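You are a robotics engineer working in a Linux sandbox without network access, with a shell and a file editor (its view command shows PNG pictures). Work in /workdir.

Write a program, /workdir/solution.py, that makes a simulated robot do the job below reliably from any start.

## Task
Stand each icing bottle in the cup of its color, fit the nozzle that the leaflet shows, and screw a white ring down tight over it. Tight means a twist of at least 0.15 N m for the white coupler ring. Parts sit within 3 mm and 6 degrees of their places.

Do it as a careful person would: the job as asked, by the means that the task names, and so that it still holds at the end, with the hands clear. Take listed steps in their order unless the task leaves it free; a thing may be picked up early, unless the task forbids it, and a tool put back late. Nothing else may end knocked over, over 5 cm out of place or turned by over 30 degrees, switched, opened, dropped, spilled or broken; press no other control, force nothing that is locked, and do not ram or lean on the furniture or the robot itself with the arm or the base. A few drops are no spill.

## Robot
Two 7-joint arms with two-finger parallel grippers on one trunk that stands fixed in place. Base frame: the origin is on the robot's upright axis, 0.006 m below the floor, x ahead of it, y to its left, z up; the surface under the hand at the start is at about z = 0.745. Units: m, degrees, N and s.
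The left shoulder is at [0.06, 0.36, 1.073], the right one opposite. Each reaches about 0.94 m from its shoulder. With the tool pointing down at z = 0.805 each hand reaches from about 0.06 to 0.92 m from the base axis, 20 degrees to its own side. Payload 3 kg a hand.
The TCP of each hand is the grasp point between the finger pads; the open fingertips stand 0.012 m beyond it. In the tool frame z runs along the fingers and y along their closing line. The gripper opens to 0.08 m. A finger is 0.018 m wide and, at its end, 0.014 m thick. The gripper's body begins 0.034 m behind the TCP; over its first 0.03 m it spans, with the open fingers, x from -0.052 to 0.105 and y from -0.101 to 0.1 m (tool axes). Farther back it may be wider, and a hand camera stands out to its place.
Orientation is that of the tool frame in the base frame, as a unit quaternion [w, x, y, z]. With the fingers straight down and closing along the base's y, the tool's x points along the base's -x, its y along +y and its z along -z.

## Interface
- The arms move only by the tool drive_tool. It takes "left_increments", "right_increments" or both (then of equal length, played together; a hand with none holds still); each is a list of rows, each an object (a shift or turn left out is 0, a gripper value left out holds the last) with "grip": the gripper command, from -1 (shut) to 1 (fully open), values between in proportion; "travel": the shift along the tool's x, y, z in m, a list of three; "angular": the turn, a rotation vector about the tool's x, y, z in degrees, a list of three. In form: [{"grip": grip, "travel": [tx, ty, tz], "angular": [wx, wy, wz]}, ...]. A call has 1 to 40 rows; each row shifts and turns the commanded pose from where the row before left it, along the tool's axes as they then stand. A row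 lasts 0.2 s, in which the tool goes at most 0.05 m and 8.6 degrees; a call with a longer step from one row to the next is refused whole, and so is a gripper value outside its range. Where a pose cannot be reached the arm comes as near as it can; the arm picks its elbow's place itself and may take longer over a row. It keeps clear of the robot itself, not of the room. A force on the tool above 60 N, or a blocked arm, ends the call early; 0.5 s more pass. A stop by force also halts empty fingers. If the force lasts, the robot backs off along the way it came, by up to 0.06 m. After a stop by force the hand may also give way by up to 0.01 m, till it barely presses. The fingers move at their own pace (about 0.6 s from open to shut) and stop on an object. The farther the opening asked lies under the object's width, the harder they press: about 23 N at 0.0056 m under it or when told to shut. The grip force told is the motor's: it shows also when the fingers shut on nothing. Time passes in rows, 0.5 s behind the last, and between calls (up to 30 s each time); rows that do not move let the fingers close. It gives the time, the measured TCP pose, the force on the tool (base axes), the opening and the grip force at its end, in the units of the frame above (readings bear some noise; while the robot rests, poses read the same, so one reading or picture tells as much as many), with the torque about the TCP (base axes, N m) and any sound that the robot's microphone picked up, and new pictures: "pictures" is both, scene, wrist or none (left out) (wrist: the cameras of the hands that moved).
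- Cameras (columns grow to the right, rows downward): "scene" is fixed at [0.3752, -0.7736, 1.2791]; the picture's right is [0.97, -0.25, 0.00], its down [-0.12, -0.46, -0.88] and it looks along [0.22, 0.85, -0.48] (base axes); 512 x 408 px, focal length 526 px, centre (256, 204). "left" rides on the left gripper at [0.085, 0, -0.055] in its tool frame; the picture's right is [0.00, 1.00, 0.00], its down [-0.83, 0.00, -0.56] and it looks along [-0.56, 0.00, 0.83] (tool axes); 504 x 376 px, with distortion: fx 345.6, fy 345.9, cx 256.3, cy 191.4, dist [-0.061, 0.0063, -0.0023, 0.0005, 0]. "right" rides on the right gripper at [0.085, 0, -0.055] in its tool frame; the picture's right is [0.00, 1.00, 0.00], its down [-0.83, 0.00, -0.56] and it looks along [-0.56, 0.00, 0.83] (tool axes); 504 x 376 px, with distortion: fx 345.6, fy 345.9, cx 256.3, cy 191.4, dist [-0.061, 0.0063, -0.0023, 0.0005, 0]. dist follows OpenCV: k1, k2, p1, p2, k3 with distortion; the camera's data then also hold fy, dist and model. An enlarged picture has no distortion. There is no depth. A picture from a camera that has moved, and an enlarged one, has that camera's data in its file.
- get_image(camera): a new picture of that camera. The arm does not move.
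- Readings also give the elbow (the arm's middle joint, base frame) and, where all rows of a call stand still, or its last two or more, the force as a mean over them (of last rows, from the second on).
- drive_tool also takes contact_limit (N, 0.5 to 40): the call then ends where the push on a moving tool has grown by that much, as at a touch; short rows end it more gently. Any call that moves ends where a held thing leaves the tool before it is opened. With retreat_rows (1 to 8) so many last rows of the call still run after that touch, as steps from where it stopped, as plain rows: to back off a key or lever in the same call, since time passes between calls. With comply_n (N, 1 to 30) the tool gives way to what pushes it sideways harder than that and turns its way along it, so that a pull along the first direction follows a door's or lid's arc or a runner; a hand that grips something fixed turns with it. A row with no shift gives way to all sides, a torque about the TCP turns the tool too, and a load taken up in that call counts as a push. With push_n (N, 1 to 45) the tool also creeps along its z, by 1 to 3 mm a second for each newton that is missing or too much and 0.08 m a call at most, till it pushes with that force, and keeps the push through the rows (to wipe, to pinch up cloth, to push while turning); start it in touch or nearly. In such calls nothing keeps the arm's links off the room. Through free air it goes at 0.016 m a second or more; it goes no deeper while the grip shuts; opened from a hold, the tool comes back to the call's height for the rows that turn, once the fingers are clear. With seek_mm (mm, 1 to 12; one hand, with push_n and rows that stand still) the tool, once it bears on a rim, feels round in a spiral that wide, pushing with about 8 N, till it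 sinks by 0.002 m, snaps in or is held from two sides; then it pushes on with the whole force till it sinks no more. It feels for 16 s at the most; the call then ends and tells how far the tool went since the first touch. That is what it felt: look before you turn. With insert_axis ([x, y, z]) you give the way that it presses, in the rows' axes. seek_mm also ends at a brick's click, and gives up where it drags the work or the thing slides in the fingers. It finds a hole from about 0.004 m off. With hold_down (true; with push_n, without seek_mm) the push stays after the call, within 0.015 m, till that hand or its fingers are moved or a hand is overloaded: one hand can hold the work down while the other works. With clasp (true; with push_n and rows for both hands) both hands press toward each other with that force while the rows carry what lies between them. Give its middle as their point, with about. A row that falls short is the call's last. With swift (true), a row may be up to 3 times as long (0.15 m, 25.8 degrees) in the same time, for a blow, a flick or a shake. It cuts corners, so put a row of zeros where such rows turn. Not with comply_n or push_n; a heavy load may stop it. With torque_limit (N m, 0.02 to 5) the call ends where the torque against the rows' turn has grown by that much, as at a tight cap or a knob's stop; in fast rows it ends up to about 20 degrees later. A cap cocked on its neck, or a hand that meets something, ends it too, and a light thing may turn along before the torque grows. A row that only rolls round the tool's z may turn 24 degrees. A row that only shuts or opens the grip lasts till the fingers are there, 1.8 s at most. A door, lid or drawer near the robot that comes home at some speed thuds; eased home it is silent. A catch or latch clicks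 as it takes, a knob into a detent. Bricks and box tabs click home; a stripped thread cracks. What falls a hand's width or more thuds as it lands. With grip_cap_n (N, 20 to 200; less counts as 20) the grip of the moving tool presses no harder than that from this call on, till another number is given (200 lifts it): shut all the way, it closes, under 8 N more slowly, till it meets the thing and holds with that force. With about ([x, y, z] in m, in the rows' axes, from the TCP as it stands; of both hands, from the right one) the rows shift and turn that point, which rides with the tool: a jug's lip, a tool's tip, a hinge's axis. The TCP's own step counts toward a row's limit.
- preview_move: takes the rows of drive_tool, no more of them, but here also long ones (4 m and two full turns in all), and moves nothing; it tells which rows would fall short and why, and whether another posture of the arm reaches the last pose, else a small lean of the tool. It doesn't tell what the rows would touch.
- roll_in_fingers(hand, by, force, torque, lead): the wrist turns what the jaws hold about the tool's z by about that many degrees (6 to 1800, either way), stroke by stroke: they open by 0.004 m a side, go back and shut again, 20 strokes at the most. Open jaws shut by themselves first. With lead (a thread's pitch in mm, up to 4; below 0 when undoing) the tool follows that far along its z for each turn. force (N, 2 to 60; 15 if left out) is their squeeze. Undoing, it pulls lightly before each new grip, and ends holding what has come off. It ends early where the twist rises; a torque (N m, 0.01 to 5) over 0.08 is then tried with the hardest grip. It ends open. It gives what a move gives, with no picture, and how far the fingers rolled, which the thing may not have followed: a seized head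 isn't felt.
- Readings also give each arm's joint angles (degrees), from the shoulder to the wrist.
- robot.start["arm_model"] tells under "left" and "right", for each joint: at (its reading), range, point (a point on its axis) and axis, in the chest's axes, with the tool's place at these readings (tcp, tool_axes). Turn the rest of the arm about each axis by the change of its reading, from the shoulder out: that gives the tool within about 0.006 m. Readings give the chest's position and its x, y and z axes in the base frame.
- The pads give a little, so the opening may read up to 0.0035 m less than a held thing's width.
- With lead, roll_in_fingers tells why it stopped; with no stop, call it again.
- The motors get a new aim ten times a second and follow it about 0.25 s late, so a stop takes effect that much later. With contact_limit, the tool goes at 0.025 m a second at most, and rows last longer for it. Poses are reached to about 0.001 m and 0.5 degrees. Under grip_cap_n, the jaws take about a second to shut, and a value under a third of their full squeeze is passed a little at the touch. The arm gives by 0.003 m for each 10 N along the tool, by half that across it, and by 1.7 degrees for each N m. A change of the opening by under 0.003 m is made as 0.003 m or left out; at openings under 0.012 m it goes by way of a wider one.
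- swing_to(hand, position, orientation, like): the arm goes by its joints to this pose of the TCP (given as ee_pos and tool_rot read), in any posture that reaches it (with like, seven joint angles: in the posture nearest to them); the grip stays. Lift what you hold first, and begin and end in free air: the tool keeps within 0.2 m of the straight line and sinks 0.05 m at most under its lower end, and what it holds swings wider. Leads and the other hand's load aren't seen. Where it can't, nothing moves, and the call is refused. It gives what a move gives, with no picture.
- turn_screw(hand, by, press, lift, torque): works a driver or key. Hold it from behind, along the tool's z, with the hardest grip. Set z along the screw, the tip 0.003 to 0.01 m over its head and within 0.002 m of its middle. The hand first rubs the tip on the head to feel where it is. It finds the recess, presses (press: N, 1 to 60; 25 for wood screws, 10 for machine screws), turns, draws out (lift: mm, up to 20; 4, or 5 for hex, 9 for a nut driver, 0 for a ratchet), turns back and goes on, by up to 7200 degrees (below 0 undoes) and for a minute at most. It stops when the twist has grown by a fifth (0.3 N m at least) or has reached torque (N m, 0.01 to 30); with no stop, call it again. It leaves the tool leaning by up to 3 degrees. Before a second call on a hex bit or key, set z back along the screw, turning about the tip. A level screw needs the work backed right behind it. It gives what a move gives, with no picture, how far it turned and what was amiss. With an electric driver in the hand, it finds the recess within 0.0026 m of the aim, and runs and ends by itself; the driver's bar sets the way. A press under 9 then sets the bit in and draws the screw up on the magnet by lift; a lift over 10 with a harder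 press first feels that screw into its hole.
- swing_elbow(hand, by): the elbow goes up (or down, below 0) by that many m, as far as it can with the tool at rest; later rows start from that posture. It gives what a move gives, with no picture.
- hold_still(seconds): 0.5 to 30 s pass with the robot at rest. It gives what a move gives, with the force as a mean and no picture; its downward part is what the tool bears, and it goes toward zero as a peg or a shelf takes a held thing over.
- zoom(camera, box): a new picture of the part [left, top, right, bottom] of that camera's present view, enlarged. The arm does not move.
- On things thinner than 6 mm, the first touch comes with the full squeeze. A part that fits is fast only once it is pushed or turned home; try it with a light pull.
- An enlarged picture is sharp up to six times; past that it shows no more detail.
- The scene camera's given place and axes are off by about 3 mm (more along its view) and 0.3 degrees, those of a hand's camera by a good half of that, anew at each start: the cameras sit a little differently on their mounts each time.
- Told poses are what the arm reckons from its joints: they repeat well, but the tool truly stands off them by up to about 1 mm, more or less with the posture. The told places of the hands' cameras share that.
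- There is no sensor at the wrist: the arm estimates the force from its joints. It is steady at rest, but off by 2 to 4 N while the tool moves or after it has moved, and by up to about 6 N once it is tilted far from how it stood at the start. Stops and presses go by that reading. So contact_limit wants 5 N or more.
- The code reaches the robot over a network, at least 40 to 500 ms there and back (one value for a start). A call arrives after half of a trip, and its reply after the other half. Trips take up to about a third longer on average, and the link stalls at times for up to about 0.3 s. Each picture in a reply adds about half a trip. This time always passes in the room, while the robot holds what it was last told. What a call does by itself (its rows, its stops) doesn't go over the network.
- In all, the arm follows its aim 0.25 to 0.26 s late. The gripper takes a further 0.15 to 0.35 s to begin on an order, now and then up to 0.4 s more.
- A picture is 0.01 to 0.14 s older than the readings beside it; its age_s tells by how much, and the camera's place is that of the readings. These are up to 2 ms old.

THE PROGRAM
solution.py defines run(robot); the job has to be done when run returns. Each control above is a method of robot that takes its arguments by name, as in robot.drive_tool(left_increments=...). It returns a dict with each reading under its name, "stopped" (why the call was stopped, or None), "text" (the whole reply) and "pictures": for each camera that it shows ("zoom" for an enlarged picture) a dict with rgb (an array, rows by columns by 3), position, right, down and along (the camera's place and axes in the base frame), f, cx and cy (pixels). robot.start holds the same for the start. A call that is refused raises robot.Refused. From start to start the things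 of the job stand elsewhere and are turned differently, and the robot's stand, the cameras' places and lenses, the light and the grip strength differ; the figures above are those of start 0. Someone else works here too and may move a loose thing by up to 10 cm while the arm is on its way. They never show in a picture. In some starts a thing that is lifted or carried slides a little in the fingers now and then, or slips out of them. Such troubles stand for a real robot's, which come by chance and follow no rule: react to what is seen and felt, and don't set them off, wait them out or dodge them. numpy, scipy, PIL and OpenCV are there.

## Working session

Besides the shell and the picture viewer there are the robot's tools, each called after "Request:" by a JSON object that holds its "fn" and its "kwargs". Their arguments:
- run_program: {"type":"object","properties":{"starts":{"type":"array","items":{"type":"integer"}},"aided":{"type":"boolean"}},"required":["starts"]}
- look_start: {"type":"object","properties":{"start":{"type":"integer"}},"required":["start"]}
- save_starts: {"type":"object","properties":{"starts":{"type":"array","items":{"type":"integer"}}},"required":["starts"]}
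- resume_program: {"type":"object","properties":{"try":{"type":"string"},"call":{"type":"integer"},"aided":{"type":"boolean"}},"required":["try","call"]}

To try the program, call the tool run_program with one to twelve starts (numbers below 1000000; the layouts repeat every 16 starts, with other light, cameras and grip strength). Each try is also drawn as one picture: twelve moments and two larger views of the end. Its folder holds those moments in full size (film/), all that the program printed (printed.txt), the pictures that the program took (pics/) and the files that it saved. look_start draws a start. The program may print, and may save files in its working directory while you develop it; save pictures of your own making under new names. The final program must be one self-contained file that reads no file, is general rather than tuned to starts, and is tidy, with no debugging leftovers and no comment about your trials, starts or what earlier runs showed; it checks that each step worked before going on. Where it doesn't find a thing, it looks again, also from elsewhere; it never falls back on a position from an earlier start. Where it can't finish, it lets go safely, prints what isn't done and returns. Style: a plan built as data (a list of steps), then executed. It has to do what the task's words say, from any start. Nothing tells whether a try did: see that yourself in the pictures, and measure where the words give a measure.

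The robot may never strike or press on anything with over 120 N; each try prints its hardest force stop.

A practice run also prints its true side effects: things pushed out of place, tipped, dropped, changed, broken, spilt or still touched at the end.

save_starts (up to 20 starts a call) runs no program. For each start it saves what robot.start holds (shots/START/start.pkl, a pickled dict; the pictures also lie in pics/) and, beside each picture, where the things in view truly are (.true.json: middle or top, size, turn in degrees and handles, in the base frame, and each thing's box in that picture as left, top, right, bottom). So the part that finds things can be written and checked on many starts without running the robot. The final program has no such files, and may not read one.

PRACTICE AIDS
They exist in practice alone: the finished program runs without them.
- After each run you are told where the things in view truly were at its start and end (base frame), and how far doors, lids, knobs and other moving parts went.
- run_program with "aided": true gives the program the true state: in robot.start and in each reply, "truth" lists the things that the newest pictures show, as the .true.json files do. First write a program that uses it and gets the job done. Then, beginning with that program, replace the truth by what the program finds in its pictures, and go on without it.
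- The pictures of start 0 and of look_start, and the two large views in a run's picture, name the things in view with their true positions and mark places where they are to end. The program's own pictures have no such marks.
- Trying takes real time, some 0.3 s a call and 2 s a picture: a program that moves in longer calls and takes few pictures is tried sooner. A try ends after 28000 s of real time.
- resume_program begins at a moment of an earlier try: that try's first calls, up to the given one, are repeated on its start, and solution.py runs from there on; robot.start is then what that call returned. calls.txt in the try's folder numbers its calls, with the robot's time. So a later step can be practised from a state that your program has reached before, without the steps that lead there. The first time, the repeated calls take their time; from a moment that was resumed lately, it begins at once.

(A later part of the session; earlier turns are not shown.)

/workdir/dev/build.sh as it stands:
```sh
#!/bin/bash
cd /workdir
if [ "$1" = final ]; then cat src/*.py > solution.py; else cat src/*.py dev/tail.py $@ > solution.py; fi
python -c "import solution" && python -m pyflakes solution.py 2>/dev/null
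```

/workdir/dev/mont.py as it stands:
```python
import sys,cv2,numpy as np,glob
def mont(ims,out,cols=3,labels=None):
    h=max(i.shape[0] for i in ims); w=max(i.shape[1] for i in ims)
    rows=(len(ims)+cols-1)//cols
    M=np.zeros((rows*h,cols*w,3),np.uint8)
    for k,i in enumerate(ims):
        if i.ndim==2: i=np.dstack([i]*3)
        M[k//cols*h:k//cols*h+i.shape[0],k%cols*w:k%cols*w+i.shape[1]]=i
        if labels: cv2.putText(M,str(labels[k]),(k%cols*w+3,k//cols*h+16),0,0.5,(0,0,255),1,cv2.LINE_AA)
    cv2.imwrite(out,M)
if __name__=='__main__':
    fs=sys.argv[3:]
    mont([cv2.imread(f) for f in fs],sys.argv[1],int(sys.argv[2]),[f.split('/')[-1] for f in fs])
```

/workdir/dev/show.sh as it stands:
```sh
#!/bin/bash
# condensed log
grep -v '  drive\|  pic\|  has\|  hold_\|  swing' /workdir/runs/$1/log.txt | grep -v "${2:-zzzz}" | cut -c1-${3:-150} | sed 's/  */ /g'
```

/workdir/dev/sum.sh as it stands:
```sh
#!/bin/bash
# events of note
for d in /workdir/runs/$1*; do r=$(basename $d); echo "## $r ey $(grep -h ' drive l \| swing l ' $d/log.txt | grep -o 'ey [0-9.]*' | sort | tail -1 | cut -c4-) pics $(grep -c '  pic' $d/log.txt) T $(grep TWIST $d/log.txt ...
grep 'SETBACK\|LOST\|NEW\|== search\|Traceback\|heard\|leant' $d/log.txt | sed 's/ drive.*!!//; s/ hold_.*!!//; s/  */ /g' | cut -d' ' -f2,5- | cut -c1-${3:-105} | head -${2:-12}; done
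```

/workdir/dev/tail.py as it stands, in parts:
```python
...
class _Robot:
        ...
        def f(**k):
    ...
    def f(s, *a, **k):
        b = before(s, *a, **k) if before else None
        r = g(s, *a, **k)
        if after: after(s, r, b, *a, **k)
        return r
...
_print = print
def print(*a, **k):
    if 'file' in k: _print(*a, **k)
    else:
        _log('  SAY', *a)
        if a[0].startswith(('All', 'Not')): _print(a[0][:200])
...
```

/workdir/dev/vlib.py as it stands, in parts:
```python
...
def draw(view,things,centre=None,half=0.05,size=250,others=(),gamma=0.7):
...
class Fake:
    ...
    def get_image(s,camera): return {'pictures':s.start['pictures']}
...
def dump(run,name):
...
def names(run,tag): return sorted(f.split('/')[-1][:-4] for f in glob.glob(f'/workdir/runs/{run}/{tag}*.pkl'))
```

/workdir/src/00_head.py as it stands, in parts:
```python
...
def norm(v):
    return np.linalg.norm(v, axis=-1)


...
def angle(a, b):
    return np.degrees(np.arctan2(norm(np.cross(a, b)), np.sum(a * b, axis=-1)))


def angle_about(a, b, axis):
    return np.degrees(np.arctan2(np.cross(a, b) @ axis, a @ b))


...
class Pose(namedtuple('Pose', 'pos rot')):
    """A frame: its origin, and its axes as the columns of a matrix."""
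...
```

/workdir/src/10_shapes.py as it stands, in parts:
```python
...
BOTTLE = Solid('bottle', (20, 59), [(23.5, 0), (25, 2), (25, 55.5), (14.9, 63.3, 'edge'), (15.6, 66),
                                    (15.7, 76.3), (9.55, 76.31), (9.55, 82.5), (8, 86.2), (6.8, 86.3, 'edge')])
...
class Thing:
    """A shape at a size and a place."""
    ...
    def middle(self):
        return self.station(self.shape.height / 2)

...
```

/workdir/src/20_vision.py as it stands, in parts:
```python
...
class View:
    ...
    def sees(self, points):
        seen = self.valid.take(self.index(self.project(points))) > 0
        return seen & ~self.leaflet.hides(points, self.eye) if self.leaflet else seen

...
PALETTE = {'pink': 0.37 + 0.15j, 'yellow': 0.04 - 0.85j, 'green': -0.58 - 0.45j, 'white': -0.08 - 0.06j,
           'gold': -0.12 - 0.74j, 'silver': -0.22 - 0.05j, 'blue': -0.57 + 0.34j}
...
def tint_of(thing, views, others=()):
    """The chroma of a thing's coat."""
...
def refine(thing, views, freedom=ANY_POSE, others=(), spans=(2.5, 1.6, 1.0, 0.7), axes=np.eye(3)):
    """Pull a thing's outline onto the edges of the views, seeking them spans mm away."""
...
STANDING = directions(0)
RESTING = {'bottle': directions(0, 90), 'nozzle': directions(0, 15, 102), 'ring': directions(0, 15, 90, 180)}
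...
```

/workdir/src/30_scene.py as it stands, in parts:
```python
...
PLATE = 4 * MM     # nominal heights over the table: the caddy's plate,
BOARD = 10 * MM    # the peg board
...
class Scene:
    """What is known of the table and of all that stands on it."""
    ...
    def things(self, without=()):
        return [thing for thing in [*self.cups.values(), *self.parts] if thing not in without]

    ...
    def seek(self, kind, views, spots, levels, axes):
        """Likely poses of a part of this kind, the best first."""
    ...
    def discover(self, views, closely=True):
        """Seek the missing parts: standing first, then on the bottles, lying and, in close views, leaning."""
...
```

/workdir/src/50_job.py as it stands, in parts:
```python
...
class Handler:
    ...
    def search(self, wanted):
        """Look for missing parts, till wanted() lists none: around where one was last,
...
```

```bash
cd /workdir; dev/sum.sh 032 11 112
```

```text
## 032_start145 ey 0.42 pics 173 T 0.22 0.21  wr 0 slid 1
38 NEW 17 silver nozzle [646.7 -31. 762. ] t131 m0.36 err[-54.3 154. 16. ]/105
60 SETBACK the silver nozzle is no longer where it was
66 LOST 26 silver nozzle [646.3 -31.8 765. ] t131 m0.36 err[-54.7 153.2 19. ]/105
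66 NEW 26 silver nozzle [615.5 40. 785.7] t47 m0.46 err[-85.5 225. 39.7]/105
70 LOST 28 silver nozzle [615.5 40. 785.7] t47 m0.46 err[-85.5 225. 39.7]/105
102 NEW 35 silver nozzle [668.1 36.4 763. ] t74 m0.60 err[-32.9 221.4 17. ]/105
109 LOST 37 silver nozzle [668.1 36.4 763. ] t74 m0.60 err[-32.9 221.4 17. ]/105
109 NEW 37 silver nozzle [659.3 -92.2 750.9] t104 m0.48 err[-41.7 92.8 4.9]/105
113 LOST 39 silver nozzle [659.3 -92.2 750.9] t104 m0.48 err[-41.7 92.8 4.9]/105
113 NEW 39 silver nozzle [ 700.6 -184.3 746.3] t104 m0.57 err[-0.4 0.7 0.3]/105
255 SETBACK stopped in row 14 (left hand): the held thing left the tool; the commanded pose is now the measured 
## 032_start146 ey 0.37 pics 92 T 0.37 0.43 0.36  wr 0 slid 0
## 032_start147 ey 0.36 pics 102 T 0.31 0.40 0.40  wr 1 slid 1
38 NEW 17 green bottle [740.2 -60.1 787.6] t0 m0.60 err[-2.8 -0.1 0.6]/0
42 NEW 19 pink bottle [771.5 -24. 790.6] t103 m0.57 err[ 19.5 -48. 3.6]/0
46 LOST 21 pink bottle [771.5 -24. 790.6] t103 m0.57 err[ 19.5 -48. 3.6]/0
46 NEW 21 pink bottle [752. 24.1 787. ] t0 m0.81 err[-0. 0.1 -0. ]/0
91 SETBACK the yellow bottle is no longer where it was
## 032_start148 ey 0.37 pics 88 T 0.26 0.25 0.27  wr 0 slid 0
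## 032_start150 ey 0.44 pics 114 T 0.36 0.45 0.33  wr 0 slid 0
77 LOST 25 white ring [603.5 -92.4 748.4] t0 m0.71 err[13.5 -0.4 -0.6]/0
77 NEW 25 white ring [590.2 -92.2 749.1] t0 m0.77 err[ 0.2 -0.2 0.1]/0
277 SETBACK the blue nozzle is no longer where it was
660 SETBACK stopped in row 2 (left hand): the force on the tool passed its limit at 60 N (the readings are from 
799 SETBACK the white ring is no longer where it was
805 LOST 105 white ring [ 602.2 -272.8 748.3] t0 m0.68 err[-76.8 -34.8 -0.7]/0
805 NEW 105 white ring [ 679.3 -238.8 748.9] t0 m0.69 err[ 0.3 -0.8 -0.1]/0
## 032_start151 ey 0.44 pics 126 T 0.31 0.29 0.31  wr 0 slid 0
90 LOST 27 pink bottle [446.9 347.7 779.9] t0 m0.81 err[ 63.9 -18.3 -1.1]/0
90 NEW 27 pink bottle [381.9 365.7 780.5] t0 m0.86 err[-1.1 -0.3 -0.5]/0
128 heard: thud | stopped in row 3 (left hand): the held thing left the tool; the commanded pose is now the meas
128 SETBACK stopped in row 3 (left hand): the held thing left the tool; the commanded pose is now the measured o
129 SETBACK the yellow bottle slipped out of the fingers
129 == search ['yellow']
135 LOST 41 green bottle [694.8 375.3 780.4] t0 m0.82 err[ 0.8 -11.7 -0.6]/0
135 NEW 41 green bottle [693.3 386.1 780.1] t0 m0.80 err[-0.7 -0.9 -0.9]/0
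135 NEW 41 yellow bottle [662.8 333.3 760.5] t90 m0.73 err[-1.2 0.3 -0.5]/90
243 SETBACK stopped in row 3 (left hand): the held thing left the tool; the commanded pose is now the measured o
244 SETBACK the green bottle slipped out of the fingers
## 032_start152 ey 0.42 pics 105 T 0.21 0.33 0.40  wr 0 slid 0
484 SETBACK the white ring is no longer where it was
490 LOST 87 white ring [ 524.7 -250.7 754.3] t0 m0.70 err[51.7 78.3 0.3]/0
490 NEW 87 white ring [ 473.4 -329. 754.3] t0 m0.74 err[0.4 0. 0.3]/0
## 032_start154 ey 0.36 pics 108 T 0.37 0.32 0.46  wr 2 slid 0
112 LOST 33 gold nozzle [ 612. -232.6 764.1] t27 m0.56 err[ 2. 20.4 4.1]/0
112 NEW 33 gold nozzle [ 610.9 -253.7 760.4] t0 m0.58 err[ 0.9 -0.7 0.4]/0
## 032_start156 ey 0.36 pics 98 T 0.28 0.33 0.50  wr 0 slid 0
87 LOST 29 blue nozzle [ 524.7 -328. 758.3] t27 m0.67 err[ 3.7 28. 4.3]/0
87 NEW 29 blue nozzle [ 520.6 -356.1 754.6] t0 m0.69 err[-0.4 -0.1 0.6]/0
## 032_start158 ey 0.36 pics 90 T 0.35 0.34 0.34  wr 1 slid 0
## 032_start159 ey 0.45 pics 112 T 0.47 0.37 0.44  wr 0 slid 0
676 SETBACK stopped in row 17 (left hand): the force on the tool passed its limit at 60 N (the readings are from
## 032_start172 ey 0.36 pics 105 T 0.32 0.38 0.48  wr 1 slid 1
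83 LOST 29 blue nozzle [ 527.4 -336.9 758.5] t27 m0.69 err[ 6.4 26.1 4.5]/0
83 NEW 29 blue nozzle [ 520.1 -363.2 754.4] t0 m0.66 err[-0.9 -0.2 0.4]/0
```

```bash
cd /workdir; dev/show.sh 032_start145 'turn z\|SAY\|recover' 150 | awk '$1>=240' | grep -v 'seen.*\(cup\|bottle\|ring\|gold\|blue\)' | cut -d' ' -f1,4- | grep -v 'inhand' | head -60; grep -B2 -h 'drive.*passed its limit' runs/032_start15[09]/log.txt | cut -c1-170 | sed 's/  */ /g'
```

```text
 46 seen 68 silver nozzle [ 530.3 -119.9 746. ] t104 m0.64 err[ 0.3 0.1 -1. ]/106 d [ 0.2 -0. 0.1]
 50 PICK silver nozzle left cost 7.69 pitch 60 lean 44 twist 60 open 52 at [ 533.3 -120. 753. ] tilt 104
 51 PUT left cost 4.80 pitch 60 lean 33 twist -122 open 52 at [533.1 -49.9 760.3] tilt 27
 51 SETBACK stopped in row 14 (left hand): the held thing left the tool; the commanded pose is now the measured one
 51 SETBACK the silver nozzle slipped out of the fingers
 51 == fit nozzle yellow
 51 == search ['silver']
 52 NEW 73 silver nozzle [592.1 -66. 757.9] t0 m0.64 err[ 0.1 0. -0.1]/0
 52 seen 75 silver nozzle [592.1 -66.3 757.4] t0 m0.76 err[ 0.1 -0.3 -0.6]/0 d [-0. -0.3 -0.6]
 54 PICK silver nozzle right cost 2.97 pitch 0 lean 0 twist -121 open 52 at [592.1 -66.3 751. ] tilt 0
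 54 PUT right cost 1.28 pitch 0 lean 0 twist -75 open 52 at [647.1 -15. 832.9] tilt 0
 54 SLID
 54 PUT right cost 3.31 pitch 0 lean 0 twist 48 open 52 at [539.9 -48.1 751.4] tilt 0
 54 SETBACK stopped in row 15 (right hand): the held thing left the tool; the commanded pose is now the measured one
 54 SETBACK the silver nozzle slipped out of the fingers
 54 == fit nozzle yellow
 54 == search ['silver']
 56 NEW 81 silver nozzle [ 861.9 -103.8 758.7] t107 m0.45 err[413.9 47.2 11.7]/106
 57 LOST 83 silver nozzle [ 861.9 -103.8 758.7] t107 m0.45 err[413.9 47.2 11.7]/106
 57 NEW 83 silver nozzle [ 769.4 -180.9 751. ] t103 m0.45 err[321.4 -29.9 4. ]/106
 57 seen 85 silver nozzle [ 771.3 -182.7 753. ] t92 m0.33 err[323.3 -31.7 6. ]/106 d [ 2.5 -2.2 -2. ]
 59 PICK silver nozzle None
 62 PICK silver nozzle None
 64 PICK silver nozzle None
 66 PICK silver nozzle None
 66 SETBACK there is no room to take the silver nozzle
 66 == fit nozzle green
 67 PICK blue nozzle right cost 3.90 pitch 12 lean 12 twist -105 open 52 at [ 832.6 -190.9 753.5] tilt 0
 67 PUT right cost 3.12 pitch 12 lean 12 twist -58 open 52 at [ 575.1 -278.4 752.4] tilt 0
 67 lower 0.4 aim [-0.6 -0.4] end [-0.9 -0.3 0.4]
 67 == fit nozzle green
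 68 PICK blue nozzle right cost 1.17 pitch 0 lean 0 twist -66 open 52 at [ 575. -280.5 751.4] tilt 0
 68 PUT right cost 1.16 pitch 0 lean 0 twist -67 open 52 at [658.9 -99.5 832.8] tilt 0
 68 lower -0.3 aim [-0.2 0.7] end [ 0.8 -0.6 -0.3]
 69 == fit ring pink
 69 PICK white ring right cost 0.52 pitch 0 lean 0 twist -45 open 68 at [ 653.7 -196.9 753.9] tilt 0
 70 PUT right cost 0.44 pitch 0 lean 0 twist -53 open 68 at [634.8 68.7 835.2] tilt 0
 70 lower 0.7 aim [-0.7 -0. ] end [-0.8 0.5 0.7]
 70 == tighten pink
 70 TWIST 0.22
 71 == fit ring green
 71 PICK white ring right cost 0.71 pitch 0 lean 0 twist -56 open 68 at [ 545.7 -197. 754.3] tilt 0
 71 SETBACK the white ring is no longer where it was
 71 == fit ring green
 72 LOST 112 white ring [ 545.7 -197. 744.3] t0 m0.75 err[70.7 49. -0.7]/0
 72 NEW 112 white ring [ 475.2 -246. 744.3] t0 m0.73 err[ 0.2 0. -0.7]/0
 72 == fit ring green
 73 PICK white ring right cost 0.75 pitch 0 lean 0 twist -60 open 68 at [ 475.3 -246.7 754.1] tilt 0
 73 PUT right cost 0.70 pitch 0 lean 0 twist -66 open 68 at [658.4 -99.6 834.5] tilt 0
 73 lower 1.1 aim [ 1. -1.5] end [0.5 0.6 1.1]
 73 == tighten green
 74 TWIST 0.21
 74 == fit nozzle yellow
 77 LOST 123 silver nozzle [ 771.3 -182.7 753. ] t92 m0.33 err[323.3 -31.7 6. ]/106
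 77 NEW 123 silver nozzle [ 898.2 -117. 756.4] t80 m0.35 err[450.2 34. 9.4]/106
 77 == fit nozzle yellow
 79 LOST 125 silver nozzle [ 898.2 -117. 756.4] t80 m0.35 err[450.2 34. 9.4]/106
 79 == fit nozzle yellow
 79 == search ['silver']
 80 NEW 128 silver nozzle [680.9 -73.1 749.4] t94 m0.46 err[232.9 77.9 2.4]/106
 658 927.2 31 turn z 833.2 T 0.55 F [-0.3 1. 49.7] off [-2.2 1.6]
 659 928.2 31 drive l 2 [0.6573, 0.0956, 0.8452] F [-1.4, -1.2, 51.7] Tz 0.46 w 0.0343 j [12, 35, 12, 104, -10, 39, -12] ey 0.29 
 660 929.2 31 drive l 2 [0.6587, 0.0963, 0.8456] F [0.0, -0.6, 1.1] Tz 0.13 w 0.0343 j [11, 35, 13, 104, -10, 40, -15] ey 0.29 !! stops so far: 1, the hardest at
--
 674 1005.1 28 drive l 10 cl [0.618, 0.1163, 0.8459] F [-0.1, 0.2, -0.6] Tz 0.1 w 0.0347 j [23, 28, 0, 114, 0, 36, 100] ey 0.27 !! stopped in row 5 (left hand): th
 675 1006.1 28 drive l 2 [0.6179, 0.1164, 0.8458] F [0.8, 1.0, 11.1] Tz 0.1 w 0.0347 j [23, 28, 0, 114, 0, 36, 100] ey 0.27 
 676 1010.1 28 drive l 20 [0.6155, 0.1133, 0.8457] F [0.1, 1.1, -0.5] Tz 0.14 w 0.0347 j [-15, 37, 41, 112, -35, 43, -98] ey 0.37 !! stops so far: 1, the hardest 
```

```bash
cd /workdir; awk '$1>=664 && $1<=706' runs/032_start159/log.txt | grep 'turn z\|drive l 20\|seen.*ring\|seen.*yellow b\|==\|67[5-9] ' | cut -c1-150 | sed 's/  */ /g'; grep 'inhand.*silver' runs/032_start145/log.txt | sed 's/  */ /g'; python - <<'E'
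import re,glob,numpy as np,collections
D=collections.defaultdict(list)
for r in sorted(glob.glob('runs/03[12]*')+glob.glob('runs/026*')):
    for l in open(r+'/log.txt'):
        m=re.search(r' (seen|NEW|has) (?:\d+ )?(\w+) (\w+) \[(.*?)\] t(\d+) m(\S+) err\[(.*?)\]',l)
        if m:
            p=np.array(m.group(4).split(),float); e=np.linalg.norm(np.array(m.group(7).split(),float))
            if p[2]>805: continue
            D[(m.group(1), m.group(2) if m.group(3)=='nozzle' else m.group(3), 'tilt' if int(m.group(5))>10 else 'up', e<8)].append(float(m.group(6)))
for k in sorted(D): print(*k,len(D[k]),np.percentile(D[k],[0,5,25,50,100]).round(2) if k[3] else sorted(D[k]))
E
```

```text
 664 991.3 28 drive l 20 [0.6178, 0.1148, 0.846] F [-0.5, 0.4, 7.8] Tz 0.1 w 0.0347 j [-23, 42, 49, 111, -45, 47, -161] ey 0.40 
 664 991.3 28 turn z 834.0 T 0.1 F [-1.6 -3. 9. ] off [-0.5 -1.1]
 675 1006.1 28 drive l 2 [0.6179, 0.1164, 0.8458] F [0.8, 1.0, 11.1] Tz 0.1 w 0.0347 j [23, 28, 0, 114, 0, 36, 100] ey 0.27 
 676 1010.1 28 drive l 20 [0.6155, 0.1133, 0.8457] F [0.1, 1.1, -0.5] Tz 0.14 w 0.0347 j [-15, 37, 41, 112, -35, 43, -98] ey 0.37 !! stops so 
 676 1010.1 28 SETBACK stopped in row 17 (left hand): the force on the tool passed its limit at 60 N (the readings are from after the stop); the 
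 677 1011.4 28 drive l 3 [0.6155, 0.1134, 0.8458] F [0.6, 1.0, -1.6] Tz 0.12 w 0.0347 j [-15, 37, 41, 112, -35, 43, -98] ey 0.37 !! stops so f
 678 1012.3 28 drive l 1 [0.6154, 0.1132, 0.85] F [0.3, 0.9, -1.2] Tz 0.07 w 0.0347 j [-15, 36, 41, 112, -35, 43, -98] ey 0.37 !! stops so far
 679 1013.5 28 drive l 1 [0.6154, 0.1131, 0.8501] F [0.3, 0.8, -1.2] Tz 0.07 w 0.0495 j [-15, 36, 41, 112, -35, 43, -98] ey 0.37 !! stops so f
 680 1014.8 28 == recover
 681 1017.4 28 == tighten yellow
 692 1042.2 28 drive l 20 [0.6173, 0.1144, 0.8458] F [-4.0, 1.3, 13.8] Tz 0.02 w 0.0347 j [-18, 39, 44, 112, -38, 44, -164] ey 0.38 !! stops s
 692 1042.2 28 turn z 833.8 T 0.02 F [-6.8 0.6 13.5] off [-1. -1.5]
 699 1056.4 28 drive l 20 [0.6181, 0.1156, 0.8455] F [-1.8, 1.6, 13.9] Tz 0.13 w 0.0347 j [-18, 39, 44, 112, -39, 44, -164] ey 0.38 !! stops s
 699 1056.4 28 turn z 833.5 T 0.13 F [-2.3 0.7 15.2] off [-0.2 -0.3]
 217 370.3 46 inhand0 silver nozzle m0.69 d [ 0.5 -1.4] size 0.949 true off [-3.3 0.6 0.1] tilt 105
 253 433.7 50 inhand0 silver nozzle m0.75 d [0.3 0.7] size 0.948 true off [-0.4 -0.6 -0.8] tilt 105
 284 490.3 54 inhand0 silver nozzle m0.46 d [-0.3 -2.3] size 0.972 true off [-0. -0.3 -1.1] tilt 0
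 287 494.5 54 inhand1 silver nozzle m0.74 d [0.3 4.2] size 1.014 true off [-0.1 0.3 2.5] tilt 0
NEW blue up True 4 [0.65 0.65 0.66 0.68 0.74]
NEW bottle tilt False 1 [0.57]
NEW bottle tilt True 1 [0.73 0.73 0.73 0.73 0.73]
NEW bottle up False 1 [0.39]
NEW bottle up True 15 [0.6  0.62 0.66 0.72 0.86]
NEW gold tilt True 1 [0.57 0.57 0.57 0.57 0.57]
NEW gold up True 7 [0.58 0.58 0.6  0.62 0.67]
NEW ring up True 7 [0.52 0.57 0.69 0.72 0.77]
NEW silver tilt False 20 [0.34, 0.35, 0.36, 0.36, 0.39, 0.39, 0.41, 0.42, 0.43, 0.44, 0.44, 0.45, 0.45, 0.45, 0.46, 0.46, 0.46, 0.48, 0.6, 0.64]
NEW silver tilt True 2 [0.57 0.57 0.57 0.57 0.58]
NEW silver up True 3 [0.59 0.6  0.62 0.64 0.79]
has blue tilt True 3 [0.58 0.58 0.6  0.62 0.64]
has blue up True 27 [0.47 0.5  0.56 0.61 0.7 ]
has bottle up True 91 [0.58 0.62 0.7  0.75 0.84]
has gold tilt True 3 [0.51 0.52 0.54 0.57 0.58]
has gold up True 27 [0.44 0.48 0.53 0.59 0.69]
has ring up True 91 [0.56 0.63 0.68 0.72 0.81]
has silver tilt False 1 [0.56]
has silver up False 1 [0.45]
has silver up True 26 [0.45 0.46 0.52 0.56 0.68]
seen blue tilt True 6 [0.67 0.67 0.68 0.69 0.72]
seen blue up True 113 [0.43 0.58 0.63 0.66 0.76]
seen bottle tilt True 4 [0.71 0.71 0.72 0.76 0.79]
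seen bottle up True 766 [0.43 0.65 0.72 0.75 0.87]
seen gold tilt True 32 [0.52 0.57 0.59 0.62 0.73]
seen gold up True 82 [0.53 0.59 0.63 0.65 0.73]
seen ring up True 304 [0.53 0.64 0.71 0.73 0.82]
seen silver tilt False 3 [0.33, 0.36, 0.39]
seen silver tilt True 11 [0.51 0.52 0.56 0.61 0.65]
seen silver up True 73 [0.44 0.5  0.65 0.73 0.85]
```

```bash
cd /workdir; grep -c '== survey' runs/032_start145/log.txt; cat dev/u1.py; sed -n '/^class Search/,$p' src/20_vision.py; grep -n 'RESTING\b.*=\|^STANDING\|^ANY_AXIS' -A1 src/*.py | cut -c1-170
```

```text
2
from vlib import *
run,n=sys.argv[1:3]
V,S,d=dump(run,n if n.startswith('upd') else names(run,'upd')[int(n)]); ims=[]
for p in S.parts:
    sh=S.showing(p,V)
    if len(sh)<2: continue
    o=[x for x in S.things([p]) if norm(x.middle-p.middle)<0.15]; f=refine(p,sh,ANY_POSE,o); c=S.confirm(p,sh,o)
    print(p,'->',c,'m %.2f %.2f'%(f.match,c.match),'tilt %.0f'%c.tilt,np.round(tint_of(f,sh,o),2),[round(float(x.contains(c.skin,2*MM).mean()),3) for x in o],(c.middle*1e3).round(1))
    if c.match<0.5: ims+=[draw(v,[p,c],p.middle,0.045,300,o) for v in sh]
if ims: mont(ims,'v.png',4)
class Search:
    """Scores many poses of a shape at once against the edges that known things leave over."""
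    POINTS = 48
    templates = {}

    def __init__(self, views, known, near):
        self.views, self.fields, self.free = views, [], []
        for view in views:
            blur = max(1.5 * MM / view.grain(near), 1.3)
            free = view.valid & ~view.cover(known)
            field = cv2.GaussianBlur(view.edges * free[..., None], (0, 0), blur)
            field = as_complex(field) * blur * np.sqrt(2 * np.pi)
            self.fields.append(np.complex64(field / np.maximum(abs(field), 1)))
            self.free.append(free)

    @classmethod
    def template(cls, shape):
        """Flat outlines of a shape (points, squared normals), seen 0 to 180 degrees off its axis."""
        if shape not in cls.templates:
            outlines = []
            for off_axis in np.arange(2.5, 180, 5):
                frame = Pose(shape.height / 2 * Z, turn(Y, off_axis))
                points, tangents = shape.outline(frame.world(0.3 * Z), 0.7 * MM)
                ends = frame.local(np.stack([points, points + 1e-4 * tangents]))
                flat, ahead = as_complex(ends) * 0.3 / (0.3 - ends[..., 2])
                length = np.cumsum(abs(ahead - flat))
                picks = np.searchsorted(length, (np.arange(cls.POINTS) + 0.5) / cls.POINTS * length[-1])
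                way = (ahead - flat)[picks]
                outlines.append((flat[picks], -(way / abs(way)) ** 2))
            cls.templates[shape] = np.complex64(outlines)
        return cls.templates[shape]

    def busy(self, middles, reach):
        """Which places have edges around them in most views that show them."""
        votes = np.zeros(len(middles))
        for view, field, free in zip(self.views, self.fields, self.free):
            at = view.index(view.project(middles))
            size = int(2 * reach / np.median(view.grain(middles))) | 1
            amount = cv2.blur(abs(field), (size, size)).take(at)
            votes += view.sees(middles) * free.take(at) * np.where(amount > 0.07, 1, -2)
        return votes > 0

    def scores(self, shape, scale, middles, axes):
        total, counted = np.zeros(len(middles)), np.zeros(len(middles))
        for view, field, free in zip(self.views, self.fields, self.free):
            seen = view.sees(middles)
            sight, pixels = unit(view.eye - middles[seen]), view.project(middles[seen])
            facing = np.sum(sight * axes[seen], -1)
            across = unit(facing[:, None] * sight - axes[seen] + 1e-9)
            zoom = (view.project(middles[seen] + MM * across) - pixels) / MM
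            outline = self.template(shape)[np.int32(np.degrees(np.arccos(0.9999 * facing)) / 5)]
            at = view.index(np.complex64(pixels)[:, None] + np.complex64(zoom * scale)[:, None] * outline[:, 0])
            agreement = (field.take(at) * np.conj(outline[:, 1])).mean(1)
            total[seen] += (agreement * np.conj(zoom / (abs(zoom) + 1e-9)) ** 2).real
            counted[seen] += free.take(at).mean(1)
        return total / (counted + 0.5)

    def best(self, shape, scale, spots, levels, axes, count):
        """The best distinct poses with the middle over one of the spots, the lowest point
        on one of the levels and one of the axes."""
        rise = np.mean(levels) + shape.droop(axes).mean()
        spots = spots[self.busy(np.c_[spots, np.full(len(spots), rise)], shape.reach)]
        spot, level, way = lattice(*(np.arange(len(a)) for a in (spots, levels, axes))).T
        middles = np.c_[spots[spot], np.array(levels)[level] + scale * shape.droop(axes)[way]]
        axes = axes[way]
        scores = np.concatenate([[]] + [self.scores(shape, scale, middles[i:i + 5000], axes[i:i + 5000])
                                        for i in range(0, len(middles), 5000)])
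        found, left = [], np.argsort(-scores)[:30000]
        while len(left) and len(found) < count and scores[left[0]] > 0.12:
            middle, axis = middles[left[0]], axes[left[0]]
            pose = Pose(middle - axis * scale * shape.height / 2, swing(Z, axis))
            found.append(Thing(shape, scale, pose, match=scores[left[0]]))
            left = left[(norm(middles[left] - middle) > 0.5 * shape.reach) | (axes[left] @ axis < 0.8)]
        return found


def directions(*tilts):
    """Directions at these angles from straight up, some 15 degrees apart all round."""
    return np.concatenate([Solid.circle(np.sin(tilt), np.cos(tilt), np.radians(15))[0]
                           for tilt in np.radians(tilts)])


STANDING = directions(0)
RESTING = {'bottle': directions(0, 90), 'nozzle': directions(0, 15, 102), 'ring': directions(0, 15, 90, 180)}
ANY_AXIS = directions(*range(0, 181, 15))


src/20_vision.py:278:STANDING = directions(0)
src/20_vision.py:279:RESTING = {'bottle': directions(0, 90), 'nozzle': directions(0, 15, 102), 'ring': directions(0, 15, 90, 180)}
src/20_vision.py:280:ANY_AXIS = directions(*range(0, 181, 15))
src/20_vision.py-281-
```

```bash
cd /workdir/dev; dev=1; ../dev/show.sh 032_start145 'turn z\|SAY\|recover' 150 | grep -A16 '== survey' | tail -17 | grep 'silver\|==' | cut -c1-110; cat > u2.py <<'E'
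from vlib import *
run='032_start145'; ims=[]
for n in names(run,'sur')+names(run,'upd'):
    k=int(n[3:]); true=np.array([.701,-.185,.746]) if k<40 else np.array([.448,-.151,.747]) if k>=81 else None
    if true is None: continue
    V,S,d=dump(run,n); sees=[v for v in V if v.sees(true)]
    if len(sees)<2: continue
    if n.startswith('sur'): S=Scene(V); S.discover(V,False)
    S.parts=[p for p in S.parts if p.colour!='silver']
    sp=S.spots[sum(v.sees(np.insert(S.spots,2,S.table+0.01,1)) for v in V)>1]; lv=S.table+np.array([0,PLATE,BOARD])
    F=S.seek('nozzle',V,sp,lv,RESTING['nozzle'])
    G=S.seek('nozzle',V,sp[norm(sp-true[:2])<0.012],lv,RESTING['nozzle']) if (norm(sp-true[:2])<0.012).any() else []
    print(n,len(sees),[('%.2f'%f.match,int(norm(f.middle-true)*1e3)) for f in F[:3]],'local',[('%.2f'%f.match,int(f.tilt),f.colour) for f in G[:2]])
    if G and len(ims)<12: ims+=[draw(v,G[:1],true,0.04,170) for v in sees[:3]]
mont(ims,'v.png',6)
E
python u2.py
```

```text
 763 1318.0 108 == survey
 806 1394.2 118 NEW 161 silver nozzle [ 639.5 -337.1 772.8] t31 m0.34 err[ 191.5 -186.1 25.8]/106
 810 1406.1 120 LOST 163 silver nozzle [ 639.5 -337.1 772.8] t31 m0.34 err[ 191.5 -186.1 25.8]/106
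 810 1406.1 120 NEW 163 silver nozzle [ 748.6 -271.6 769.5] t57 m0.45 err[ 300.6 -120.6 22.5]/106
 814 1414.7 123 LOST 165 silver nozzle [ 748.6 -271.6 769.5] t57 m0.45 err[ 300.6 -120.6 22.5]/106
 814 1414.7 123 NEW 165 silver nozzle [ 761.4 -250.1 753.1] t79 m0.41 err[313.4 -99.1 6.1]/106
 814 1414.7 123 == fit nozzle yellow
 818 1423.8 126 LOST 167 silver nozzle [ 761.4 -250.1 753.1] t79 m0.41 err[313.4 -99.1 6.1]/106
 818 1423.8 126 NEW 167 silver nozzle [ 753.1 -185.2 750.3] t81 m0.43 err[305.1 -34.2 3.3]/106
 818 1423.8 126 == fit nozzle yellow
 822 1433.0 129 LOST 169 silver nozzle [ 753.1 -185.2 750.3] t81 m0.43 err[305.1 -34.2 3.3]/106
 822 1433.0 129 NEW 169 silver nozzle [ 749.5 -174. 759.7] t82 m0.39 err[301.5 -23. 12.7]/106
 822 1433.0 129 == fit nozzle yellow
 829 1446.0 132 LOST 171 silver nozzle [ 749.5 -174. 759.7] t82 m0.39 err[301.5 -23. 12.7]/106
 829 1446.0 132 NEW 171 silver nozzle [859.7 -79. 758.5] t61 m0.64 err[411.7 72. 11.5]/106
sur014 5 [('0.35', 0), ('0.27', 53), ('0.26', 62)] local [('0.35', 102, 'silver'), ('0.28', 110, 'silver')]
upd039 2 [('0.58', 0), ('0.33', 54), ('0.32', 141)] local [('0.58', 104, 'silver'), ('0.27', 93, 'silver')]
upd081 3 [('0.45', 1), ('0.45', 416), ('0.38', 401)] local [('0.45', 104, 'silver'), ('0.23', 93, 'silver')]
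upd114 2 [('0.61', 0), ('0.42', 182), ('0.34', 180)] local [('0.61', 106, 'silver'), ('0.44', 114, 'silver')]
```

View /workdir/dev/v.png

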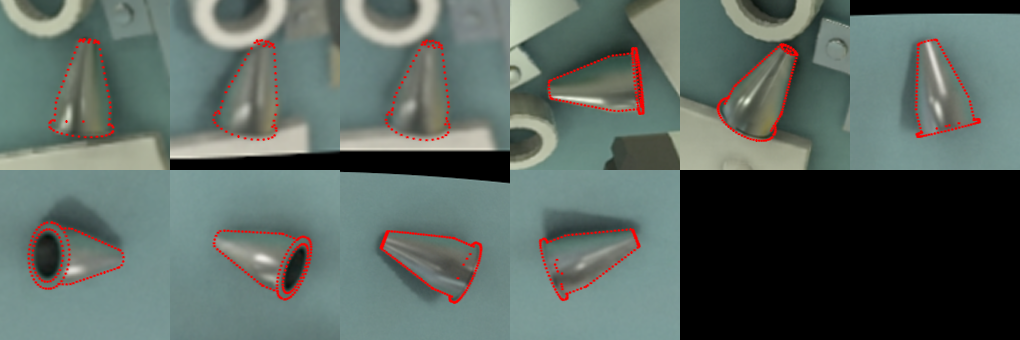

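```bash
cd /workdir; cat > dev/e33.py <<'E'

def run(robot):
    r=robot.drive_tool(left_increments=[{'angular':[0,0,14.5]}]*14)
    for k in range(9):
        w,x,y,z=r['left_tool_rot']; R=Rotation.from_quat([x,y,z,w]).as_matrix()
        T=robot.get_image(camera='scene')['truth']+robot.get_image(camera='left')['truth']
        T={t['name'][:6]:(t['centre'],t['tilt']) for t in T if t['centre'][2]>0.78 and abs(t['centre'][1]-0.115)<0.02 and t['centre'][0]<0.7}
        _print(r['left_ee_pos'],r['left_contact_force'],'lean %.1f xhead %.0f'%(angle(-R[:,2],Z),angle_about(X,R[:,0],Z)),r['stopped'],T.get('white '))
        r=robot.drive_tool(left_increments=[{'angular':[0,0,6]}])
E
dev/build.sh dev/e33.py; awk '$1>=640 && $1<=660' runs/032_start150/log.txt | grep 'turn z' | cut -c1-150 | sed 's/  */ /g'
```

```text
 640 909.1 31 turn z 833.1 T 0.51 F [-8.1 -0.5 54.8] off [-3.7 -1.2]
 642 911.1 31 turn z 833.4 T 0.54 F [-7.2 -0.4 53. ] off [-4. -0.3]
 644 913.1 31 turn z 833.4 T 0.39 F [-6.3 1.3 53.3] off [-4. 0.2]
 651 920.2 31 turn z 833.0 T 0.36 F [-4. 1.8 50.4] off [-4. 1.1]
 652 921.2 31 turn z 833.0 T 0.39 F [-3.8 1.5 50.3] off [-3.1 1.4]
 653 922.2 31 turn z 833.1 T 0.34 F [-3. -0.2 48.9] off [-3.1 1.2]
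 655 924.2 31 turn z 833.1 T 0.49 F [-3.8 3.8 52.2] off [-2.6 1.7]
 658 927.2 31 turn z 833.2 T 0.55 F [-0.3 1. 49.7] off [-2.2 1.6]
```

Request:
{"fn": "resume_program", "kwargs": {"try": "032_start159", "call": 675, "aided": true}}

```text
start 159: the program ran to its end; ended at 1022 s after 28 calls; force stops 0; side effects: ib ring0 is still touched; picture: runs/033_start159/film.png
truly, at the start (base frame, m): pink icing bottle middle [0.671, 0.326, 0.787], turned 30.0 degrees; gold star nozzle middle [0.48, -0.162, 0.763], turned -21.0 degrees; yellow icing bottle middle [0.74, 0.03, 0.787], turned -49.0 degrees; silver round nozzle middle [0.855, -0.243, 0.763], turned 82.0 degrees; green icing bottle middle [0.482, 0.042, 0.787], turned -31.0 degrees; blue ribbon nozzle middle [0.455, -0.057, 0.763], turned -36.0 degrees; white coupler ring middle [0.87, -0.148, 0.749], turned -133.0 degrees; white coupler ring middle [0.642, -0.227, 0.749], turned -109.0 degrees; white coupler ring middle [0.524, -0.257, 0.749], turned 105.0 degrees; nozzle peg board middle [0.725, -0.128, 0.75], turned -86.0 degrees
truly, at the end (base frame, m): pink icing bottle middle [0.614, 0.207, 0.791], turned -90.0 degrees; gold star nozzle middle [0.614, 0.207, 0.85], turned -96.0 degrees; yellow icing bottle middle [0.619, 0.117, 0.791], turned 175.0 degrees; silver round nozzle middle [0.619, 0.117, 0.85], turned -71.0 degrees; green icing bottle middle [0.625, 0.025, 0.791], turned -31.0 degrees; blue ribbon nozzle middle [0.624, 0.024, 0.85], turned -36.0 degrees; white coupler ring middle [0.619, 0.117, 0.825], turned 91.0 degrees; white coupler ring middle [0.614, 0.207, 0.825], turned 105.0 degrees; white coupler ring middle [0.524, -0.257, 0.749], turned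 105.0 degrees; nozzle peg board middle [0.725, -0.128, 0.75], turned -86.0 degrees; leaflet middle [0.95, 0.136, 0.869], turned -102.0 degrees
[0.6158, 0.1128, 0.8456] [-6.4, -1.8, 12.6] lean 0.1 xhead 53 None ([0.619, 0.117, 0.825], 0)
[0.6161, 0.1136, 0.8457] [-3.0, -3.2, 13.2] lean 0.1 xhead 48 None ([0.619, 0.117, 0.825], 0)
[0.6156, 0.1128, 0.8458] [-3.8, -4.1, 12.9] lean 0.1 xhead 41 None ([0.619, 0.117, 0.825], 0)
[0.6158, 0.1133, 0.8458] [-4.0, -3.8, 12.8] lean 0.1 xhead 36 None ([0.619, 0.117, 0.825], 0)
[0.616, 0.113, 0.8458] [-3.6, -3.0, 12.9] lean 0.1 xhead 30 None ([0.619, 0.117, 0.825], 0)
[0.6157, 0.1134, 0.8457] [-4.3, -2.2, 13.9] lean 0.2 xhead 24 None ([0.619, 0.117, 0.825], 0)
[0.6164, 0.114, 0.8456] [-2.6, -3.7, 13.9] lean 0.5 xhead 18 None ([0.619, 0.117, 0.825], 0)
[0.6162, 0.1142, 0.8456] [-3.0, -3.0, 11.3] lean 0.6 xhead 12 None ([0.619, 0.117, 0.825], 0)
[0.6169, 0.1144, 0.8456] [-2.5, -0.1, 11.3] lean 0.3 xhead 6 None ([0.619, 0.117, 0.825], 0)
```

```bash
cd /workdir; python - <<'E'
import re,glob,numpy as np,collections
D=collections.defaultdict(list)
for r in sorted(glob.glob('runs/03[12]*')):
    prev=''
    for l in open(r+'/log.txt'):
        m=re.search(r'turn z \S+ T \S+ F \[(.*?)\] off \[(.*?)\]',l)
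        if m:
            F=np.array(m.group(1).split(),float); o=np.array(m.group(2).split(),float); p=prev.split()
            pos=np.array(eval(re.search(r'\[.*?\]',prev).group(0))); out=pos[:2]-[0.06,0.36 if p[4]=='l' else -0.36]; out/=np.linalg.norm(out); R=np.array([out,[-out[1],out[0]]])
            D[(p[4],'run' if p[5]=='20' else 'mid' if F[2]<42 else 'hard')].append([*(R@o),np.linalg.norm(o),*(R@F[:2]),F[2]])
        prev=l
for k in sorted(D):
    A=np.array(D[k]); print(k,len(A),'mean',A.mean(0).round(1),'sd',A.std(0).round(1),'off pct',np.percentile(A[:,2],[90,99,100]).round(1),'Fmax',A[:,5].max())
E
cd dev; python - <<'E'
from vlib import *
V,S,d=dump('032_start147',names('032_start147','sur')[0]); S=Scene(V)
for c in ([.752,.024],[.743,-.06]):
    G=S.seek('bottle',V,S.spots[norm(S.spots-c)<0.012],S.table+np.array([0,PLATE]),STANDING)
    g=Thing(BOTTLE,S.scale,Pose(np.array(c+[S.table]),np.eye(3))); W=[v for v in V if v.sees(g.middle)]; f=refine(g,W)
    print(len(W),[(str(g),round(g.match,2),g.middle) for g in G],f.match,tint_of(f,W,S.things()),PALETTE)
print(S.leaflet.frame.pos,S.leaflet.width,S.table)
F=S.seek('bottle',V,S.spots,S.table+np.array([0,PLATE,BOARD]),STANDING); print([(str(g),round(g.match,2),g.middle.round(2)) for g in F[:5]])
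E
```

```text
('l', 'hard') 199 mean [-1.3 -0.6  2.  -2.1 -0.5 50.7] sd [1.4 1.1 1.2 2.7 2.3 2.1] off pct [3.4 5.5 5.9] Fmax 57.9
('l', 'mid') 124 mean [-1.5 -0.2  2.  -1.8  0.1 33.6] sd [1.3 1.1 1.1 2.9 2.  2.2] off pct [3.3 3.9 4. ] Fmax 39.2
('l', 'run') 70 mean [-0.4 -0.4  0.9  0.1 -0.3 11.8] sd [0.4 0.6 0.4 2.1 1.7 2.6] off pct [1.4 1.8 1.8] Fmax 17.8
('r', 'hard') 679 mean [-0.8 -0.9  1.7 -1.4 -1.5 50.7] sd [1.2 1.5 1.4 2.7 2.6 2.1] off pct [ 3.6  6.3 11. ] Fmax 57.7
('r', 'mid') 380 mean [-0.5 -1.   1.5 -1.3 -1.8 33.7] sd [1.  1.9 1.9 2.2 3.  2.3] off pct [ 3.  10.8 12.6] Fmax 41.9
('r', 'run') 260 mean [-0.6 -0.4  1.2 -0.3 -0.7 11.7] sd [0.6 1.4 1.2 2.5 2.5 2.6] off pct [ 2.4  5.1 12.5] Fmax 20.4
3 [('pink bottle', 0.0, array([0.7497, 0.0219, 0.7914]))] 0.7606728147144929 (0.410755170264836+0.18357667110536546j) {'pink': (0.37+0.15j), 'yellow': (0.04-0.85j), 'green': (-0.58-0.45j), 'white': (-0.08-0.06j), 'gold': (-0.12-0.74j), 'silver': (-0.22-0.05j), 'blue': (-0.57+0.34j)}
4 [('green bottle', 0.0, array([ 0.7401, -0.0615,  0.7918]))] 0.6014202802878615 (-0.5233698089697283-0.45670981750070805j) {'pink': (0.37+0.15j), 'yellow': (0.04-0.85j), 'green': (-0.58-0.45j), 'white': (-0.08-0.06j), 'gold': (-0.12-0.74j), 'silver': (-0.22-0.05j), 'blue': (-0.57+0.34j)}
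[ 0.8139 -0.1488  0.7429] 0.39507437891820973 0.7429421015357323
[('yellow bottle', np.float64(0.77), array([0.5 , 0.16, 0.79])), ('green bottle', np.float64(0.21), array([ 0.57, -0.54,  0.79])), ('pink bottle', np.float64(0.18), array([ 0.68, -0.46,  0.8 ])), ('green bottle', np.float64(0.17), array([ 0.62, -0.37,  0.78])), ('green bottle', np.float64(0.17), array([ 0.94, -0.38,  0.79]))]
```

```bash
cd /workdir; python - <<'E'
import re,glob,numpy as np,collections
for r in sorted(glob.glob('runs/03[12]*')):
    cur=[]; tag=''
    for l in open(r+'/log.txt'):
        if '== tighten' in l: cur=[]; tag=l.split()[0]+' '+l.split()[-1]
        m=re.search(r'turn z (\S+) T \S+ F \[(.*?)\] off \[(.*?)\]',l)
        if m: cur.append((l.split()[0],float(m.group(1)),np.linalg.norm(np.array(m.group(3).split(),float))))
        if 'TWIST' in l and max(c[2] for c in cur)>5: print(r[-12:],tag,' '.join('%.0f'%c[2] for c in cur),'z',cur[-1][1],min(c[1] for c in cur),l.split()[-1],[c[0] for c in cur if c[2]>5][:1])
E
```

```text
031_start104 502 yellow 1 2 1 1 0 0 1 2 2 2 2 2 2 3 4 4 5 5 5 5 z 829.6 829.5 0.30 ['614']
031_start128 500 yellow 1 1 1 6 1 1 1 1 1 1 1 1 1 1 1 1 1 1 1 z 827.4 827.4 0.39 ['545']
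031_start132 267 pink 0 1 1 5 1 2 2 2 2 2 2 3 4 4 4 4 3 3 3 z 831.6 831.4 0.48 ['310']
031_start132 431 yellow 1 1 1 2 5 0 1 1 1 2 2 2 4 5 5 4 4 4 4 4 z 831.6 831.5 0.42 ['481']
031_start137 472 yellow 1 0 1 2 5 0 1 3 3 3 4 5 7 6 8 10 10 11 11 11 z 823.9 823.9 0.57 ['569']
031_start139 437 yellow 0 0 1 1 1 1 1 1 2 1 2 3 4 5 5 5 5 5 5 z 829.6 829.1 0.27 ['529']
032_start146 260 pink 0 0 1 2 12 0 0 1 1 1 1 0 0 0 0 0 0 0 z 823.7 823.5 0.37 ['312']
032_start147 317 pink 1 1 1 1 1 1 0 0 0 0 0 1 0 2 1 2 2 2 0 0 1 2 2 4 5 5 4 5 4 4 4 z 830.6 830.6 0.31 ['424']
032_start154 491 yellow 1 1 2 1 1 2 2 3 3 4 4 5 5 5 6 5 5 z 826.1 825.6 0.32 ['612']
032_start154 678 green 1 1 1 4 1 1 1 2 2 3 3 2 2 1 1 1 1 1 1 1 1 1 2 2 3 4 6 5 5 4 z 826.0 825.9 0.46 ['791']
032_start159 353 pink 1 1 1 1 2 3 3 3 3 2 2 2 2 2 2 2 2 2 3 5 6 5 5 5 5 5 5 5 5 5 4 z 833.3 833.3 0.47 ['471']
032_start159 805 green 1 1 2 2 3 2 3 5 7 7 10 10 11 12 12 11 13 11 z 835.1 834.2 0.44 ['905']
032_start172 495 yellow 0 1 0 2 3 1 1 1 2 2 3 4 5 5 6 6 6 5 z 820.2 820.0 0.38 ['595']
```

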